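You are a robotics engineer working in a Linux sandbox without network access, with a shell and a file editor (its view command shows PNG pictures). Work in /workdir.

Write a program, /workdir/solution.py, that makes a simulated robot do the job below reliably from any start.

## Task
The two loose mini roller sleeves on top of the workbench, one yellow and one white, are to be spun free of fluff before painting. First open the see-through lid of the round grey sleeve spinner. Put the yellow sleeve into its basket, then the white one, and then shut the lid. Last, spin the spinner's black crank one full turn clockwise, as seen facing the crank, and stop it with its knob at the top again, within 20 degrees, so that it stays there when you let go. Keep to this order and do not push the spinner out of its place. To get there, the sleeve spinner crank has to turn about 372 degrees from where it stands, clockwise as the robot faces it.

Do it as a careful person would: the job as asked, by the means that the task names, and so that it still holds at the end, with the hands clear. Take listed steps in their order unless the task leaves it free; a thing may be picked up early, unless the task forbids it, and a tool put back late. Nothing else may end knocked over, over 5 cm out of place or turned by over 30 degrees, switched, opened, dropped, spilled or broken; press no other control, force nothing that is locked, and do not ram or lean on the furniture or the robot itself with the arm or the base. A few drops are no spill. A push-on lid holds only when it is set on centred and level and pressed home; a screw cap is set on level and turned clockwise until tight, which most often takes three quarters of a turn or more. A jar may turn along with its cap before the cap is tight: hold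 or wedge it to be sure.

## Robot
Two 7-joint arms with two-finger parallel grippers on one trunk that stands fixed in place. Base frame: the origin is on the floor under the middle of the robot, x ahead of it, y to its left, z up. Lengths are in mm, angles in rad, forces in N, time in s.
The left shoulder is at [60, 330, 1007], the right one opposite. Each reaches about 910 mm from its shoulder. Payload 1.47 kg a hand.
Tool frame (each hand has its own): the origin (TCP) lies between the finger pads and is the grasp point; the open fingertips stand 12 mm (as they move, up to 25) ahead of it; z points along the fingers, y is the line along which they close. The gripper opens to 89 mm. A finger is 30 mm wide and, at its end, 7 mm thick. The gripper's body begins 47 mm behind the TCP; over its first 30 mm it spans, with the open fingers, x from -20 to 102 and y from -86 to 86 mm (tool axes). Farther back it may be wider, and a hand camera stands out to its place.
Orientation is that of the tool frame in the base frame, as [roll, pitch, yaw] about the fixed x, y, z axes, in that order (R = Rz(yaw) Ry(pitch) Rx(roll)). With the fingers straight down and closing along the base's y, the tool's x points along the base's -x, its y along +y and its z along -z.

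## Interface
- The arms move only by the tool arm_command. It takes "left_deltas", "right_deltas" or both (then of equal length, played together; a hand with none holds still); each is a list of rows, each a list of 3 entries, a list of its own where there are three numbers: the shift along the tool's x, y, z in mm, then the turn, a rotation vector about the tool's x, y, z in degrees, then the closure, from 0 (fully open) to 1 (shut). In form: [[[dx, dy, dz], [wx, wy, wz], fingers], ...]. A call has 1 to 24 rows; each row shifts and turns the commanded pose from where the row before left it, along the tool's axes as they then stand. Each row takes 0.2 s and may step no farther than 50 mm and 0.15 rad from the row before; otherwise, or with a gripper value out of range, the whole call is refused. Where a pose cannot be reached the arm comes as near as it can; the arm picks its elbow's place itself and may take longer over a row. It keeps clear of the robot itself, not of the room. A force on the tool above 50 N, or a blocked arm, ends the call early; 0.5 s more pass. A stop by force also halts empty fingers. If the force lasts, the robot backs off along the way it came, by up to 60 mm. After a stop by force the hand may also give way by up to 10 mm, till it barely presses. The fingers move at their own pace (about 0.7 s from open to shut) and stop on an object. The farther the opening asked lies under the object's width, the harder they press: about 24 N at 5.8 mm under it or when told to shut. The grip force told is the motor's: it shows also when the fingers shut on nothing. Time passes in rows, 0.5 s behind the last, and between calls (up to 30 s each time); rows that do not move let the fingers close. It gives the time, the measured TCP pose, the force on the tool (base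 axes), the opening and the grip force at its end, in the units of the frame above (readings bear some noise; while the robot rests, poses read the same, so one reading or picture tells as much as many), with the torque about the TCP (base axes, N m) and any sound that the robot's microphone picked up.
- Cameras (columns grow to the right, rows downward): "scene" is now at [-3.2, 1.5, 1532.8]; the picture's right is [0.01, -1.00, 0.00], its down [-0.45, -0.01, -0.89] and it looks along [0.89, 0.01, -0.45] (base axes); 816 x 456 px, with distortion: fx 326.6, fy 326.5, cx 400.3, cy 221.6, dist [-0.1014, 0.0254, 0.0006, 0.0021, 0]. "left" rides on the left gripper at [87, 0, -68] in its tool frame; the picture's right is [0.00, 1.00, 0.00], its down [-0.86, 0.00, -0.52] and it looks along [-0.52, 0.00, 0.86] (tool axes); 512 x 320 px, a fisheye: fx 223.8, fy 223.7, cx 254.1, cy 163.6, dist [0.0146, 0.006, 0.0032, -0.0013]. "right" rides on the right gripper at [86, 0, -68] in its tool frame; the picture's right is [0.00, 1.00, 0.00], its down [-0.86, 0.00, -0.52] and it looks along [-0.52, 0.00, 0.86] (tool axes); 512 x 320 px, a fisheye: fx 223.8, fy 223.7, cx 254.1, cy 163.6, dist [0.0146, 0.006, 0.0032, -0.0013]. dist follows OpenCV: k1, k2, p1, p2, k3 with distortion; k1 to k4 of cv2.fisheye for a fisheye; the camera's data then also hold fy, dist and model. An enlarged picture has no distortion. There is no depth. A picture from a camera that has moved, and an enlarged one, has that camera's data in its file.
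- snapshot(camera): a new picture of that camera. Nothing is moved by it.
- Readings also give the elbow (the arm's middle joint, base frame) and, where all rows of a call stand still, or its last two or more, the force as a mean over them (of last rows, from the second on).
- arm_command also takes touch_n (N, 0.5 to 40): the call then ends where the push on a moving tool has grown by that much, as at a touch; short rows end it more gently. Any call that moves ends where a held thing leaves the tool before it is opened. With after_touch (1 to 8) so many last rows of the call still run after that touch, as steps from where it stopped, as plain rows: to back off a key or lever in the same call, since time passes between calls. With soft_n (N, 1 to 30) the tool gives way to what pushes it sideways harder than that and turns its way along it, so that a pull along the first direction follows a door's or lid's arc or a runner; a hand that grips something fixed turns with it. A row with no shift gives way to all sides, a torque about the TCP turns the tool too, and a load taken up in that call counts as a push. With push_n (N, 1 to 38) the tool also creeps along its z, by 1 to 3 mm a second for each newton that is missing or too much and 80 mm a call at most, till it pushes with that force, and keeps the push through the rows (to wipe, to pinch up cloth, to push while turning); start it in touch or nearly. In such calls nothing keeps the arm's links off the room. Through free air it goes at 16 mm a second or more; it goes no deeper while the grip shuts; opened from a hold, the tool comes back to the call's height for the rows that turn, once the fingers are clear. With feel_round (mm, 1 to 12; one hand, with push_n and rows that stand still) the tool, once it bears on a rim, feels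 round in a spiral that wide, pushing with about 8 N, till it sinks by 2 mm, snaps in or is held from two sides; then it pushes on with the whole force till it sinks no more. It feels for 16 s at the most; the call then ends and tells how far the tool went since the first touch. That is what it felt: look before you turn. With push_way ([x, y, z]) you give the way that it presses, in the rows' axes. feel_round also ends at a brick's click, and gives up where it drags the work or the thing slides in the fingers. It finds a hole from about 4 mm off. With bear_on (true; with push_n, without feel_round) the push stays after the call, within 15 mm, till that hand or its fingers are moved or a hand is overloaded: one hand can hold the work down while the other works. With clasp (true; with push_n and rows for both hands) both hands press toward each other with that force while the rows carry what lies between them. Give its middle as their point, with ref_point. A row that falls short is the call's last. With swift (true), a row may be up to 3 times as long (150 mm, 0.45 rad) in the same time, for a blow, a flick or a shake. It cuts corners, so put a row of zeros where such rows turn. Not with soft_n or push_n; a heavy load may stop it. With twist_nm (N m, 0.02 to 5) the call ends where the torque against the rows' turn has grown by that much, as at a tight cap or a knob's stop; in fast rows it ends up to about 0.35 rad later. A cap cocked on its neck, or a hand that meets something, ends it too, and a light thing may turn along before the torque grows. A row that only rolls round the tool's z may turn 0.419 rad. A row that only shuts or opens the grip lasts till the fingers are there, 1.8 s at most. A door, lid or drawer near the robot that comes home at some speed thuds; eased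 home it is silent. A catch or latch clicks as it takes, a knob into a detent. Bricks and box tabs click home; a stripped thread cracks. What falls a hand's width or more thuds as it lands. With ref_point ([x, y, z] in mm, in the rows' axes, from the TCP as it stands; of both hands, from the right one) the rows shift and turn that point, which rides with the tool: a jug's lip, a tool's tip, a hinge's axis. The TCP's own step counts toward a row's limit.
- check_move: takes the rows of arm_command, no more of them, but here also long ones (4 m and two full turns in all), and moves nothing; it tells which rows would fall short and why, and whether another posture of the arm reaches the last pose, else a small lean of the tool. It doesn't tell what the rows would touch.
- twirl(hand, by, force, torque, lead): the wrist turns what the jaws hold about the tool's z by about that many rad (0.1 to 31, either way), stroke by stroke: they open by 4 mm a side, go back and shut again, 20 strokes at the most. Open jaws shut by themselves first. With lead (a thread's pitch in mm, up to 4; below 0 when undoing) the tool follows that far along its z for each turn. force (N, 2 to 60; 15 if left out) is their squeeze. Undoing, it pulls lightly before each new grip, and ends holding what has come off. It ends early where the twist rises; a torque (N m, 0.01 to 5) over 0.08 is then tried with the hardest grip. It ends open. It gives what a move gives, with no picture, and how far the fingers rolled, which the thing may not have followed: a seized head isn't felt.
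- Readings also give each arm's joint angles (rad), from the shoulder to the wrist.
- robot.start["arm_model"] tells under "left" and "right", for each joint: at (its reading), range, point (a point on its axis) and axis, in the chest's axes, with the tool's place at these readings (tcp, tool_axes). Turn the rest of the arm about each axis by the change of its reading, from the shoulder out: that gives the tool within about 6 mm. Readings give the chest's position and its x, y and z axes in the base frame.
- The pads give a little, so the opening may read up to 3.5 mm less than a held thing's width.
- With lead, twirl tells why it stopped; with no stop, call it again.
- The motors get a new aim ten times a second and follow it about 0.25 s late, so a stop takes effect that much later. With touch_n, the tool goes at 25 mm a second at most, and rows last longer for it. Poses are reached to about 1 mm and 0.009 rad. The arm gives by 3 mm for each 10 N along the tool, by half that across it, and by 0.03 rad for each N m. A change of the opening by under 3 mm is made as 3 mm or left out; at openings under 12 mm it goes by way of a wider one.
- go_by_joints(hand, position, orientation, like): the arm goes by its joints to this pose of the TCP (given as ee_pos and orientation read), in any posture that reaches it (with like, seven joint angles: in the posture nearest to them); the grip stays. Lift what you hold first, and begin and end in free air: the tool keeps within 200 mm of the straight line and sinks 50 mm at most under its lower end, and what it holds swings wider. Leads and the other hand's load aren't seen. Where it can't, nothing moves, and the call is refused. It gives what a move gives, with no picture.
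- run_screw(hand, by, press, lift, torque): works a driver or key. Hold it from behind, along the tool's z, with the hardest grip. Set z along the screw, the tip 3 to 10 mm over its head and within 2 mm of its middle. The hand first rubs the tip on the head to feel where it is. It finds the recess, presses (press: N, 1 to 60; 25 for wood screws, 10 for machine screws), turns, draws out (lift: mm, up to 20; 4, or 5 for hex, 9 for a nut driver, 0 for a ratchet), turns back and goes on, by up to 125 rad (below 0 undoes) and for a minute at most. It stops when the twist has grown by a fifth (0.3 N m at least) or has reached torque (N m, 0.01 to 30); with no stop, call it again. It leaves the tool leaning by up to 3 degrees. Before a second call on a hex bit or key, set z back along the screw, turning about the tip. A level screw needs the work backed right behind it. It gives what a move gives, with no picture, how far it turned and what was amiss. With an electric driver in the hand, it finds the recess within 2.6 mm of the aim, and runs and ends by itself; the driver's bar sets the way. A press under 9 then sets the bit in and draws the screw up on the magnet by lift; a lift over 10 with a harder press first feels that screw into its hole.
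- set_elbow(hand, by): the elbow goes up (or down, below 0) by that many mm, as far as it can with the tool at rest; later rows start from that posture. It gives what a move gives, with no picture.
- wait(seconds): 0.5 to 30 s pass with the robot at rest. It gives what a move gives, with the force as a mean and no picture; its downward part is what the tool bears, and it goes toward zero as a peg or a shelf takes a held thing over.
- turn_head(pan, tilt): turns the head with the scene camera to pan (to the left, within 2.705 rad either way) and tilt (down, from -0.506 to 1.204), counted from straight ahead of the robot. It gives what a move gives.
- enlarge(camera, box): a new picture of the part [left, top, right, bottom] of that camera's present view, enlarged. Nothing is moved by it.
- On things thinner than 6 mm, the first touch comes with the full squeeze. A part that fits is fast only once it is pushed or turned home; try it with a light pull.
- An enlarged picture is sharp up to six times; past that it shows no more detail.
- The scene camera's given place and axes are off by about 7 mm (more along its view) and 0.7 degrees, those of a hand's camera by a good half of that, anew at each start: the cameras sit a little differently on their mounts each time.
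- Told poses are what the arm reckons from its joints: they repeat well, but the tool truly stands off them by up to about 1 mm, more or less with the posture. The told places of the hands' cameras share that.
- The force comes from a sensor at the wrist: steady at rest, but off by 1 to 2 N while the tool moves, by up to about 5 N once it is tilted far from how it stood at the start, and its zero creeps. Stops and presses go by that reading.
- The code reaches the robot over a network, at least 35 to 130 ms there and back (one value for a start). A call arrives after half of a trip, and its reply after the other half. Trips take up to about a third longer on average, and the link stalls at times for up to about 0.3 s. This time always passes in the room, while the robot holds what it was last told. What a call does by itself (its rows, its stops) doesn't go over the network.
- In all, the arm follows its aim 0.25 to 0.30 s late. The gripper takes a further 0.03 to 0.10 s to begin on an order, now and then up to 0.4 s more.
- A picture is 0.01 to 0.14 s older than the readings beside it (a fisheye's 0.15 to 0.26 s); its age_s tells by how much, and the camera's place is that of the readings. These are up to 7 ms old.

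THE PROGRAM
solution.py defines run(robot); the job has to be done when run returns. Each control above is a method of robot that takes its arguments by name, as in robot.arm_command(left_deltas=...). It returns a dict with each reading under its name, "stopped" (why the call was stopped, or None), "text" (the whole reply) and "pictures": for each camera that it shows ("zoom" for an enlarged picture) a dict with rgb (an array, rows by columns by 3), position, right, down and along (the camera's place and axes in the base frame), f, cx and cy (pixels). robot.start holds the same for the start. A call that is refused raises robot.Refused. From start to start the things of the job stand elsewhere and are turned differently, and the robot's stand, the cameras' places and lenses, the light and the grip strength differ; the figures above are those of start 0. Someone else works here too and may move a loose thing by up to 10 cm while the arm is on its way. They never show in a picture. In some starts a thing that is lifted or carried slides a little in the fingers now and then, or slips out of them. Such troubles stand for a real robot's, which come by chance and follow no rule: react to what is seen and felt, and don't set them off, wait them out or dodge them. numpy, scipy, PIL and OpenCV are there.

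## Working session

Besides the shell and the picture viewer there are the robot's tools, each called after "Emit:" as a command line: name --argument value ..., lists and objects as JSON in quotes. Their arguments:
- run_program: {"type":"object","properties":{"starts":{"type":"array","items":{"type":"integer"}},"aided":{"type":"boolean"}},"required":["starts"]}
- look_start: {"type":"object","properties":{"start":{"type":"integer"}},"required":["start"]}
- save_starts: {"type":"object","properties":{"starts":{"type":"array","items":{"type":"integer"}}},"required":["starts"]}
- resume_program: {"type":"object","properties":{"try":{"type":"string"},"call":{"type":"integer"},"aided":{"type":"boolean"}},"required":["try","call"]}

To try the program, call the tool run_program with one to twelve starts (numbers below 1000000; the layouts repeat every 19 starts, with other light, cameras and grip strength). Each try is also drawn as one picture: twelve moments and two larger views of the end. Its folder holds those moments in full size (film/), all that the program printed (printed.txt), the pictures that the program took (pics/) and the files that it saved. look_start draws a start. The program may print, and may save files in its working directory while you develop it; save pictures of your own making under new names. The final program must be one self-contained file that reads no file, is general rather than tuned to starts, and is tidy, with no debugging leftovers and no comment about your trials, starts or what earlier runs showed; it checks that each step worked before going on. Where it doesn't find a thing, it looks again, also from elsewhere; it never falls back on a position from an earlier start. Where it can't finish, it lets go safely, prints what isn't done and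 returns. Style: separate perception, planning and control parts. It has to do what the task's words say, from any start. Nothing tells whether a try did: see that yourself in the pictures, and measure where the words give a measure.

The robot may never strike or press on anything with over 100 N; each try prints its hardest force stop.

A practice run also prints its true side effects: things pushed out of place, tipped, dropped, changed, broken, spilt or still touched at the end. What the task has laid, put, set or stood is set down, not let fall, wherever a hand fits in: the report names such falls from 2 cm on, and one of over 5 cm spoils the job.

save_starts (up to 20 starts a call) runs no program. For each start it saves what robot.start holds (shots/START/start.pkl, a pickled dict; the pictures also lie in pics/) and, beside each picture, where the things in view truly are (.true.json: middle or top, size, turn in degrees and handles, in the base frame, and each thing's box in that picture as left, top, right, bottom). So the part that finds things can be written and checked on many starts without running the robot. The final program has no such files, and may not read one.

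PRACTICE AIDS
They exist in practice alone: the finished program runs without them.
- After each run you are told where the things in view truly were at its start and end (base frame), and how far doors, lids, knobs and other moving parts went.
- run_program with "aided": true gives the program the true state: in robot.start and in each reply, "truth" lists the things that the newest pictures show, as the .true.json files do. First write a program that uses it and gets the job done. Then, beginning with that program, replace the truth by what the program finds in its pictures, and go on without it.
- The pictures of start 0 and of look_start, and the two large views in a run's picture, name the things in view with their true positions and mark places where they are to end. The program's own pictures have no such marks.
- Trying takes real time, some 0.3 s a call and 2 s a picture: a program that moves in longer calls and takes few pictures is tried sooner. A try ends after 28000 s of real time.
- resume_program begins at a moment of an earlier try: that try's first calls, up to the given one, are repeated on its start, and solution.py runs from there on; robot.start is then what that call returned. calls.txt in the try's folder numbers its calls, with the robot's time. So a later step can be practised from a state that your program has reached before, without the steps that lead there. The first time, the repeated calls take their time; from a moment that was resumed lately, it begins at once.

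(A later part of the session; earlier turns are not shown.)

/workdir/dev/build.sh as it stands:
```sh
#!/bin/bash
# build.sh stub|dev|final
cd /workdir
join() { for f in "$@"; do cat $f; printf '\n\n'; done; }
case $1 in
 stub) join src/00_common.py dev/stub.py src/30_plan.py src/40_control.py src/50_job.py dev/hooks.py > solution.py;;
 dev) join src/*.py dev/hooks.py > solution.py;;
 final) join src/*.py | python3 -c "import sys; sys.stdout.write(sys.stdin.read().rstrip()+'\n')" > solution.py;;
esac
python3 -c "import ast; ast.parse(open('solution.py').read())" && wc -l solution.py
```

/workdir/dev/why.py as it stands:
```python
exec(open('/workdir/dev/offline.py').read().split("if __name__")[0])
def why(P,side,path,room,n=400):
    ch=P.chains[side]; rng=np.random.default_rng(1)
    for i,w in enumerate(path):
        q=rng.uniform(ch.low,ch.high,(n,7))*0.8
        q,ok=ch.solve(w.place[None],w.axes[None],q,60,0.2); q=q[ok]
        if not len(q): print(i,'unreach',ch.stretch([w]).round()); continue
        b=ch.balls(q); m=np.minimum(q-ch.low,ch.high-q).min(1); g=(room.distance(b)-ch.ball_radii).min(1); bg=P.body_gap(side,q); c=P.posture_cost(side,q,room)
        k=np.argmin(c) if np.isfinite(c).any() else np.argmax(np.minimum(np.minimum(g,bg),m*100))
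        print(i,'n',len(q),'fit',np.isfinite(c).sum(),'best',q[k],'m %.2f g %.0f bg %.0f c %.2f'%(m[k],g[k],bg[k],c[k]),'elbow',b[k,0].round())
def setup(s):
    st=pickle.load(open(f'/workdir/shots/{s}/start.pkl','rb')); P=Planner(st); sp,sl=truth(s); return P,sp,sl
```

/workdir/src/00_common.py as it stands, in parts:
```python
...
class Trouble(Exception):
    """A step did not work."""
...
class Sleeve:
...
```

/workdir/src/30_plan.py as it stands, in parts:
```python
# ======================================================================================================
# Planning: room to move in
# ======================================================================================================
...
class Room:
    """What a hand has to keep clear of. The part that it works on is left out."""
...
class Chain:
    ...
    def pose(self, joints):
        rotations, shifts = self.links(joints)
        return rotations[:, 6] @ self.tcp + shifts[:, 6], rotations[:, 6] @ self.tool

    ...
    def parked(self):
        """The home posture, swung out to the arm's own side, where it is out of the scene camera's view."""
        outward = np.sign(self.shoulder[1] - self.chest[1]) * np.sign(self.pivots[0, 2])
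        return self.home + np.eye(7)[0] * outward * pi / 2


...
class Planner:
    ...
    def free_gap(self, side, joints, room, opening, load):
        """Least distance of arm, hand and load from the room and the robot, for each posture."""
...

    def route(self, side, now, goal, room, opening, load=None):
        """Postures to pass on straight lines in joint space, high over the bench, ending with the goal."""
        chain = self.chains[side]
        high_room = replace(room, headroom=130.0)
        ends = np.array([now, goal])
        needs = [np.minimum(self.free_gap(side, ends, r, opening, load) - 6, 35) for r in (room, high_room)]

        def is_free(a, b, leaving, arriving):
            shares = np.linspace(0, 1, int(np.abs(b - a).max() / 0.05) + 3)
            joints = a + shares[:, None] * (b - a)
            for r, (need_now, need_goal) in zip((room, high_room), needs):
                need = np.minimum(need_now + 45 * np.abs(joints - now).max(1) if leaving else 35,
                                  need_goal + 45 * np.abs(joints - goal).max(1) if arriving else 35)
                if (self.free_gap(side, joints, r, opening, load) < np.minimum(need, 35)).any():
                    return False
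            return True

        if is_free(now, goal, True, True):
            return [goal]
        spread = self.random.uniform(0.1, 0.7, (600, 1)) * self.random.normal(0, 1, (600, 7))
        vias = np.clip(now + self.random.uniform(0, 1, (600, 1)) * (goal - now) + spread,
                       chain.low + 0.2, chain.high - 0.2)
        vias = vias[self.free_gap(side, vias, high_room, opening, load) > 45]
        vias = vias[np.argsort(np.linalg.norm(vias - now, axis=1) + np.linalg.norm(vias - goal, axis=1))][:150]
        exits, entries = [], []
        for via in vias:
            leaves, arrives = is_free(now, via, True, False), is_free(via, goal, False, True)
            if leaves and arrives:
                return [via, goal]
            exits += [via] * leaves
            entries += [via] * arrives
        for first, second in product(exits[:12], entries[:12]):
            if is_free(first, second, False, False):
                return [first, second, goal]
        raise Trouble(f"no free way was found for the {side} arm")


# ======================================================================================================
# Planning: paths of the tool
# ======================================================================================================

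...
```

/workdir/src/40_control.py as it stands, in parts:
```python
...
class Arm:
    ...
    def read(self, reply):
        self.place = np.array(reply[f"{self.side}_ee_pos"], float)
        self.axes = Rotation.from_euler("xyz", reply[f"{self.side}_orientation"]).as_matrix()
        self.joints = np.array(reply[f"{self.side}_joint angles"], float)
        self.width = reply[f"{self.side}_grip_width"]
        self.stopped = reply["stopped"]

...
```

```bash
cd /workdir && for s in 2 18 13; do echo "=== $s"; grep -E "PLAN|STOPPED|REFUSED|LOAD|SOUND|check_move" runs/012_start$s/printed.txt | sed 's/; the commanded.*//' | cut -c1-270; done; du -sh runs/012*
```

```text
=== 2
PLAN left 0.33 None [ 0.18 -0.13  0.62  1.87 -0.89  0.65  1.67] 
PLAN left 0.52 None [ 0.6   0.35  0.65  1.34 -1.24  1.18  0.92] 
PLAN left 0.45 None [ 0.63  0.16  0.59  1.68 -1.4   1.18  1.71] 
PLAN right 0.27 None [-0.39 -0.54  0.9   2.05 -0.45  0.66  0.56] 
PLAN right 0.11 None [ 0.23 -0.66 -0.03  2.45 -0.12  0.3   0.6 ] 
PLAN right 0.3 None [ 0.55 -0.29  0.52  2.74  1.26 -1.1  -0.56] 
PLAN right 0.64 [ 8. 20.] [ 0.89  0.15 -0.07  2.01 -1.93  1.08  0.68] [ 0.55 -0.13 -0.48  1.61 -0.11  0.42  0.18]
53 t=None cpu=3 check_move can_follow<carry_lid<swing_lid every row is in reach
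PLAN right 2.67 (45, array([0.65, 0.76, 0.  ]), 70.0) [ 0.74  0.61  0.17  1.37 -0.19  0.39  0.12] [ 0.79  0.99  0.15  0.92 -0.2   0.46  0.1 ]
LOAD expected [-18.38   0.    33.9 ] true [-17.82  -1.38  34.7 ] tilt 1 expected 0
PLAN right 1.74 (array([ 718., -138.,  977.]), array([20., -4., 10.]), 16) [ 1.27  0.05 -1.03  1.69  0.22  0.54 -0.22] [ 1.19  0.22 -0.99  1.82  0.48  0.51 -0.41]
LOAD expected [-18.38   0.    33.9 ] true [-18.51  -1.04  35.21] tilt 6 expected 6
LOAD expected [-18.38   0.    33.9 ] true [-18.28  -1.05  34.5 ] tilt 4 expected 3
95 t=130.8 cpu=9 arm_command follow<set_down<put_in r p=[713.2, -140.1, 1066.1] F=[0.9, 0.4, 0.6] w=20.9 q=[ 0.86  0.29 -0.64  1.77  0.49  0.45 -0.42] STOPPED stopped in row 18 (right hand): the force on the tool changed by as much as was asked
PLAN left 0.29 (35, array([ 0.98, -0.19, -0.  ]), 70.0) [ 0.2   0.4  -0.01  1.54  0.    0.59 -0.  ] [ 0.2   0.66 -0.01  1.36  0.01  0.51 -0.  ]
LOAD expected [-16.39   0.    36.94] true [-16.2    0.53  37.75] tilt 0 expected 0
PLAN left 0.23 (array([550., 150., 880.]), array([-20.,   0.,   0.]), 0) [ 0.26 -0.27  0.09  2.34  0.05  0.46 -0.04] [ 0.26 -0.29  0.09  2.5   0.07  0.32 -0.05]
LOAD expected [-16.39   0.    36.94] true [-17.91   0.68  39.93] tilt 0 expected 0
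LOAD expected [-16.39   0.    36.94] true [-17.25   0.47  39.64] tilt 0 expected 0
134 t=172.4 cpu=12 arm_command follow<set_down<put_in l p=[542.3, 152.6, 973.0] F=[0.0, 0.0, 0.5] w=19.9 q=[ 0.25 -0.16  0.1   2.47  0.06  0.22 -0.04] STOPPED stopped in row 15 (left hand): the force on the tool changed by as much as was asked
PLAN right 1.13 (20, array([0.72, 0.7 , 0.  ]), 70.0) [ 0.85  0.33 -0.09  1.47  0.04  1.   -0.02] [ 0.84  0.48 -0.08  1.5   0.05  0.82 -0.03]
LOAD expected [-12.48   0.    40.74] true [-13.11  -1.    41.41] tilt 1 expected 0
PLAN right 0.7 (array([ 667., -152.,  977.]), array([ 4.,  0., 30.]), 20) [ 0.97 -0.27 -0.51  1.91 -0.63  0.71  0.67] [ 0.94  0.28 -0.74  1.49  0.13  1.11  0.15]
LOAD expected [-12.48   0.    40.74] true [-16.07  -0.54  42.95] tilt 28 expected 30
LOAD expected [-12.48   0.    40.74] true [-15.51  -0.93  42.56] tilt 2 expected 0
169 t=216.8 cpu=16 arm_command follow<set_down<put_in r p=[664.6, -151.3, 1073.3] F=[0.4, 0.3, 0.8] w=20.4 q=[ 0.83  0.3  -0.61  1.53  0.12  1.02  0.15] STOPPED stopped in row 15 (right hand): the force on the tool changed by as much as was asked
PLAN right 0.52 [ 8. 20.] [ 0.48 -0.34 -0.34  1.73 -0.3   0.52  0.3 ] [ 0.74  0.3  -0.04  1.81 -2.    0.95  0.68]
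187 t=None cpu=17 check_move can_follow<carry_lid<swing_lid every row is in reach
192 t=254.2 cpu=17 arm_command follow<carry_lid<swing_lid r p=[671.6, -4.3, 1110.1] F=[1.0, 1.0, 1.9] w=19.7 q=[ 0.68  0.3   0.03  1.82 -2.02  0.99  0.67] STOPPED stopped in row 7 (right hand): the force on the tool changed by as much as was asked
PLAN right 0.51 [ 26. -12.  30.] [ 0.48 -0.52  0.4   2.59 -1.19  0.81 -0.95] [ 0.36 -0.04  0.32  2.54 -1.84  0.81  2.46]
209 t=None cpu=18 check_move can_follow<stroke<turn_crank every row is in reach
PLAN left 0.48 [26.  0. 30.] [ 0.73  0.31  0.51  2.05 -1.56  1.12  2.21] [ 0.65  0.28  0.44  1.9  -1.51  1.   -0.62]
229 t=None cpu=20 check_move can_follow<stroke<turn_crank every row is in reach
=== 18
PLAN left 0.28 None [-0.06 -0.98  0.3   2.48 -0.6   0.9   1.51] 
PLAN left 0.15 None [ 0.29 -0.03  0.44  1.69 -1.04  1.62  1.22] 
PLAN left 0.1 None [ 0.29 -0.43  0.71  2.45 -1.2   1.54  2.1 ] 
PLAN right 0.35 None [ 1.08  0.37  0.13  1.3  -0.91  0.7   0.57] 
PLAN right 0.12 None [0.71 0.19 0.14 1.63 0.32 0.28 0.1 ] 
PLAN right 0.12 None [ 0.94  0.22  0.26  2.21  0.55 -0.89 -0.4 ] 
PLAN left 1.7 [65.  8.] [ 0.3  -1.33 -1.05  2.78  0.7   0.37 -0.14] [-1.88 -0.58  1.75  1.16 -0.61  0.94  1.03]
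56 t=None cpu=2 check_move can_follow<carry_lid<swing_lid every row is in reach
PLAN left 0.83 (30, array([0.64, 0.77, 0.  ]), 70.0) [-0.28 -0.96 -0.46  2.64 -0.61  0.94  0.47] [-0.27 -0.67 -0.63  2.71 -0.74  0.56  0.53]
LOAD expected [-15.2    0.    38.32] true [-15.44   0.11  39.81] tilt 0 expected 0
PLAN left 0.47 (array([620., 386., 977.]), array([8., 0., 0.]), 1) [-0.07 -0.07 -0.02  1.55 -0.03  1.13  0.06] [-0.07 -0.18 -0.01  2.05 -0.04  0.75  0.07]
LOAD expected [-15.2    0.    38.32] true [-15.08  -0.96  38.87] tilt 0 expected 0
LOAD expected [-15.2    0.    38.32] true [-14.84  -0.96  39.24] tilt 0 expected 0
98 t=133.2 cpu=8 arm_command follow<set_down<put_in l p=[613.6, 385.4, 1068.7] F=[0.9, 0.4, 1.3] w=20.5 q=[-0.07 -0.11 -0.02  2.07 -0.04  0.65  0.06] STOPPED stopped in row 16 (left hand): the force on the tool changed by as much as was asked
PLAN left 1.13 (10, array([0.64, 0.77, 0.  ]), 70.0) [-0.05 -1.21 -0.38  2.53 -0.46  1.64  0.59] [-0.09 -1.25 -0.55  2.78 -0.61  1.42  0.61]
LOAD expected [-9.38  0.   42.65] true [-8.82  0.19 43.53] tilt 0 expected 0
PLAN left 0.26 (array([568., 376., 977.]), array([10.,  0.,  0.]), 7) [-0.05  0.1  -0.04  1.18 -0.01  1.69  0.08] [-0.04 -0.05 -0.04  1.73 -0.02  1.28  0.09]
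LOAD expected [-9.38  0.   42.65] true [-8.93 -0.34 43.5 ] tilt 0 expected 0
LOAD expected [-9.38  0.   42.65] true [-9.27 -0.99 43.36] tilt 0 expected 0
137 t=181.3 cpu=10 arm_command follow<set_down<put_in l p=[569.1, 376.1, 1071.3] F=[0.3, -0.1, 0.8] w=20.9 q=[-0.01 -0.03 -0.08  1.82 -0.02  1.18  0.09] STOPPED stopped in row 17 (left hand): the force on the tool changed by as much as was asked
PLAN left 1.4 [50.  8.] [ 0.53  0.22  0.11  1.16 -1.43  1.46  1.26] [ 0.48 -0.37 -1.3   2.73 -1.04 -1.    1.8 ]
150 go_by_joints go_to_posture<travel<move<go_to_start<gts<carry_lid REFUSED it found no way there; nothing moved
154 t=None cpu=11 check_move can_follow<carry_lid<swing_lid every row is in reach
159 t=216.5 cpu=11 arm_command follow<carry_lid<swing_lid l p=[475.0, 484.6, 1110.3] F=[0.6, 1.1, 4.5] w=20.9 q=[ 0.68 -0.79 -1.41  2.81 -0.87 -0.73  1.39] STOPPED stopped in row 6 (left hand): the force on the tool changed by as much as was asked
PLAN right 0.52 [ 26. -12.  30.] [ 0.9   0.12  0.26  2.   -1.63  0.53 -0.94] [ 0.67  0.57  0.46  1.8  -2.1   0.65  2.18]
176 t=None cpu=12 check_move can_follow<stroke<turn_crank every row is in reach
PLAN left 0.57 [26. 12. 30.] [ 0.84 -0.02  0.1   2.4  -1.    1.48  2.44] [ 0.86 -0.23 -0.1   2.43 -1.12  1.46 -0.4 ]
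196 t=None cpu=14 check_move can_follow<stroke<turn_crank every row is in reach
=== 13
PLAN left 0.38 None [ 0.84  0.38  0.6   1.37 -1.    0.6   1.42] 
PLAN left 0.88 None [ 0.72  0.6   1.04  1.25 -1.27  0.73  0.42] 
PLAN left 0.66 None [ 0.46  0.42  1.1   1.6  -1.67  0.55  1.44] 
PLAN right 0.27 None [ 0.06 -1.22  0.33  2.5  -0.66  1.41  0.69] 
PLAN right 0.51 None [-0.28 -1.29 -0.15  2.34 -0.39  1.29  0.6 ] 
PLAN right 0.95 None [ 0.52 -1.23  0.41  2.63 -0.88  1.8   1.51] 
PLAN right 0.68 [20. 20.] [-0.03 -0.57  0.6   2.65 -1.28  1.45  0.57] [ 0.05 -1.18 -0.46  2.05 -0.85  0.98  0.43]
53 t=None cpu=2 check_move can_follow<carry_lid<swing_lid every row is in reach
PLAN right 0.93 (35, array([ 0.99, -0.12, -0.  ]), 70.0) [-1.74 -1.05  1.17  2.15  1.37  1.14 -0.83] [-1.92 -1.07  1.45  2.06  1.54  1.   -0.89]
LOAD expected [-16.39   0.    36.94] true [-16.22   0.09  38.55] tilt 0 expected 0
PLAN right 0.49 (array([ 368., -573.,  977.]), array([-30.,   0.,   0.]), 4) [-1.99 -0.98  0.52  2.04  0.95  1.59 -0.86] [-1.89 -1.22  0.6   2.5   1.08  1.42 -1.  ]
LOAD expected [-16.39   0.    36.94] true [-16.18  -0.47  38.36] tilt 0 expected 0
LOAD expected [-16.39   0.    36.94] true [-16.17  -0.82  38.  ] tilt 0 expected 0
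100 t=141.9 cpu=8 arm_command follow<set_down<put_in r p=[361.2, -569.0, 1067.5] F=[-1.2, -1.1, 0.2] w=20.4 q=[-1.88 -1.19  0.71  2.54  1.16  1.32 -1.01] STOPPED stopped in row 17 (right hand): the force on the tool changed by as much as was asked
34M	runs/012_start0
21M	runs/012_start13
36M	runs/012_start18
38M	runs/012_start2
```

View /workdir/runs/012_start2/film.png

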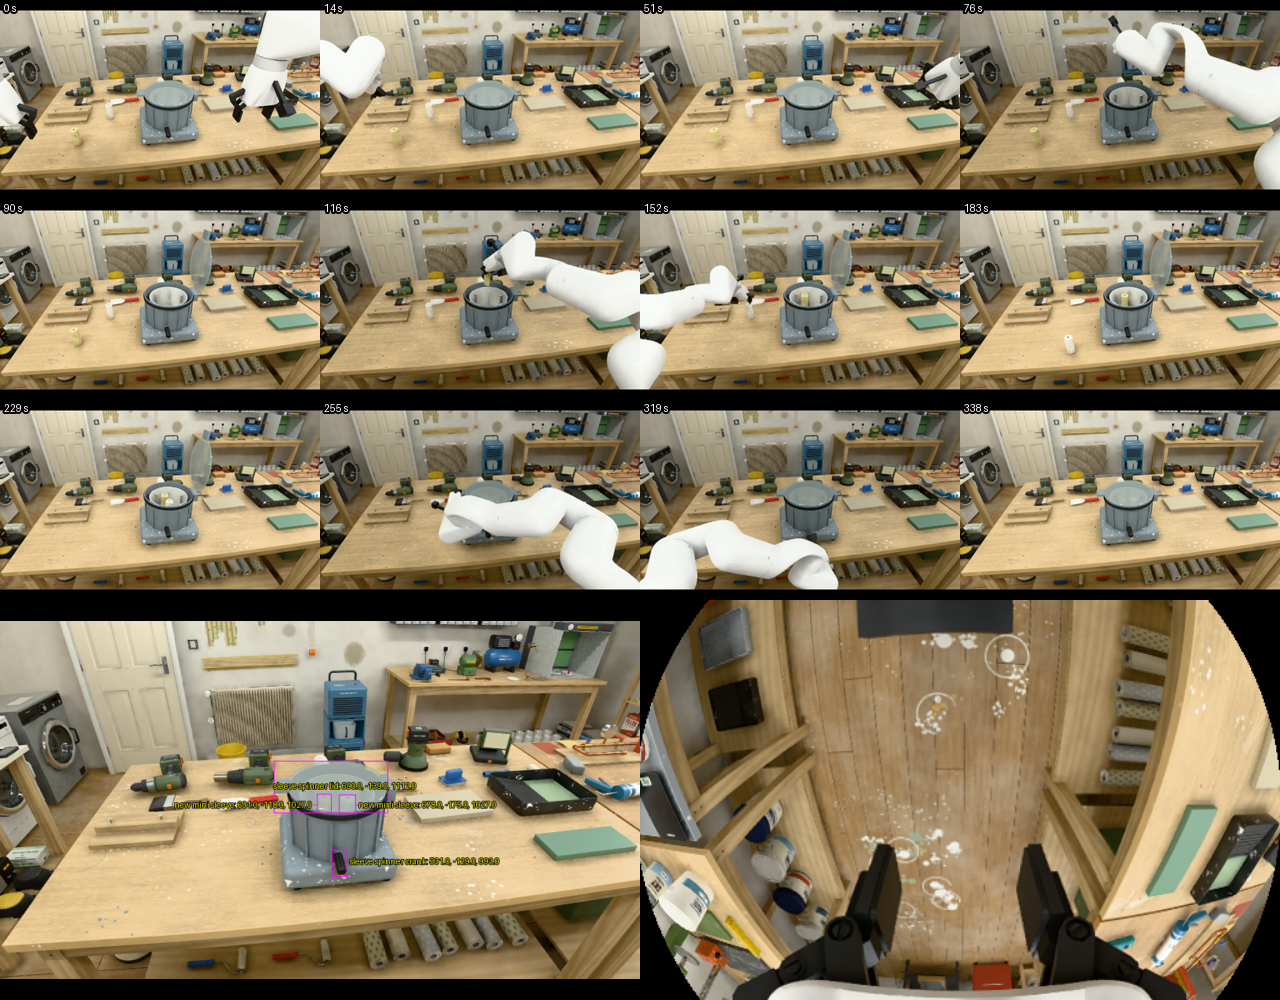

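```bash
cd /workdir && python3 - <<'EOF'
s=open('src/30_plan.py').read()
old=s[s.index("    def route(self"):s.index("# ======================================================================================================\n# Planning: paths of the tool")]
new='''    def route(self, side, now, goal, room, opening, load=None):
        """Postures to pass on straight lines in joint space, high over the bench, ending with the goal."""
        chain, ends = self.chains[side], np.array([now, goal])
        rooms = (room, replace(room, headroom=130.0))
        needs_at_ends = [self.free_gap(side, ends, r, opening, load) - 6 for r in rooms]

        def advance(a, b):
            """The last free posture on the line from a to b, and whether that is b."""
            line = np.linspace(a, b, int(np.abs(b - a).max() / 0.05) + 3)
            from_ends = np.abs(line[:, None] - ends).max(2)
            free = np.all([self.free_gap(side, line, r, opening, load) >= np.minimum(need + 45 * from_ends, 35).min(1)
                           for r, need in zip(rooms, needs_at_ends)], axis=0)
            return (b, True) if free.all() else (line[int(0.7 * np.argmin(free))], False)

        def grow(tree, target):
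            branch = min(tree, key=lambda way: np.linalg.norm(way[-1] - target))
            end, arrived = advance(branch[-1], target)
            tree.append(branch + [end])
            return arrived

        def straighten(way):
            for index in range(len(way) - 1, 1, -1):
                if advance(way[0], way[index])[1]:
                    return [way[index], *straighten(way[index:])]
            return way[1:2] and [way[1], *straighten(way[1:])]

        if advance(now, goal)[1]:
            return [goal]
        trees, ways = ([[now]], [[goal]]), []
        for index in range(1500):
            growing, other = trees[index % 2], trees[1 - index % 2]
            spread = self.random.uniform(0.1, 0.4 + min(index / 500, 0.6))
            target = now + self.random.uniform() * (goal - now) + self.random.normal(0, spread, 7)
            grow(growing, np.clip(target, chain.low + 0.2, chain.high - 0.2))
            if grow(other, growing[-1][-1]):
                ways.append(straighten(trees[0][-1] + trees[1][-1][-2::-1]))
                if len(ways) > 5:
                    break
        if not ways:
            raise Trouble(f"no free way was found for the {side} arm")
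        return min(ways, key=lambda way: np.linalg.norm(np.diff([now, *way], axis=0), axis=1).sum())


'''
s=s.replace(old,new)
open('src/30_plan.py','w').write(s)
EOF
cat > /tmp/a.py <<'EOF'
exec(open('/workdir/dev/why.py').read())
P,sp,sl=setup(13); sp=replace(sp,lid=radians(96)); room=Room(sp,(sl[1],Sleeve(np.array([369,-573,1027.]),Z)))
ch=P.chains['right']
for k in range(4):
  t=time.time(); w=P.route('right',np.array([-1.86,-1.19,0.39,2.37,0.91,1.57,-0.96]),ch.parked(),room,47); print(time.time()-t)
  for q in w: print(q,ch.pose(q)[0])
print(P.free_gap('right',np.array([[-1.86,-1.19,0.39,2.37,0.91,1.57,-0.96],ch.parked()]),room,47,None))
EOF
python3 /tmp/a.py
```

```text
3.2322468757629395
[-1.52 -0.74  0.41  2.01  0.32  1.59 -1.9 ] [[ 287.25 -556.63 1187.13]]
[-1.11 -0.59  0.29  1.92  0.23  1.83 -2.02] [[ 298.87 -477.96 1179.05]]
[-1.   -0.8  -0.12  1.62 -0.05  2.03 -1.87] [[ 104.78 -497.13 1319.91]]
[-1.17 -0.78 -0.45  1.78 -0.21  2.17 -1.76] [[ -51.66 -496.12 1222.94]]
[-0.34 -0.64 -0.7   1.83 -0.34  2.08 -2.54] [[  67.83 -600.34 1156.97]]
[-0.43 -0.73 -0.52  1.72 -0.38  2.05 -2.59] [[  59.8 -597.3 1229.3]]
4.855184316635132
[-1.67 -0.82  0.32  2.16  0.88  1.9  -1.83] [[ 323.23 -474.03 1182.62]]
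[-1.33 -0.72 -0.14  2.02  0.82  2.11 -1.57] [[ 237.24 -450.23 1262.03]]
[-1.34 -0.76 -0.22  2.17  0.68  2.29 -1.3 ] [[ 186.78 -410.22 1207.39]]
[-0.73 -0.65 -0.5   2.05 -0.4   2.11 -2.25] [[   8.09 -547.51 1121.92]]
[-0.43 -0.73 -0.52  1.72 -0.38  2.05 -2.59] [[  59.8 -597.3 1229.3]]
1.804321527481079
[-1.89 -0.67 -0.01  1.44  0.84  2.29 -1.4 ] [[ 197.61 -462.22 1386.33]]
[-0.98 -0.6  -0.58  1.88 -0.29  2.02 -2.23] [[ -41.11 -573.02 1156.32]]
[-0.43 -0.73 -0.52  1.72 -0.38  2.05 -2.59] [[  59.8 -597.3 1229.3]]
2.228383779525757
[-1.63 -0.7   0.73  1.65 -0.43  1.49 -1.8 ] [[ 289.73 -589.66 1370.27]]
[-1.46 -0.59  0.73  1.38 -0.75  1.66 -1.94] [[ 265.62 -540.66 1480.43]]
[-0.63 -0.53  0.02  1.74 -0.88  2.65 -2.29] [[  32.26 -478.51 1307.65]]
[-0.48 -0.75 -0.48  1.74 -0.36  2.05 -2.56] [[  58.89 -584.58 1233.38]]
[-0.43 -0.73 -0.52  1.72 -0.38  2.05 -2.59] [[  59.8 -597.3 1229.3]]
[43.31 33.51]
```

```bash
cd /workdir && dev/build.sh stub
```

```text
1161 solution.py
```

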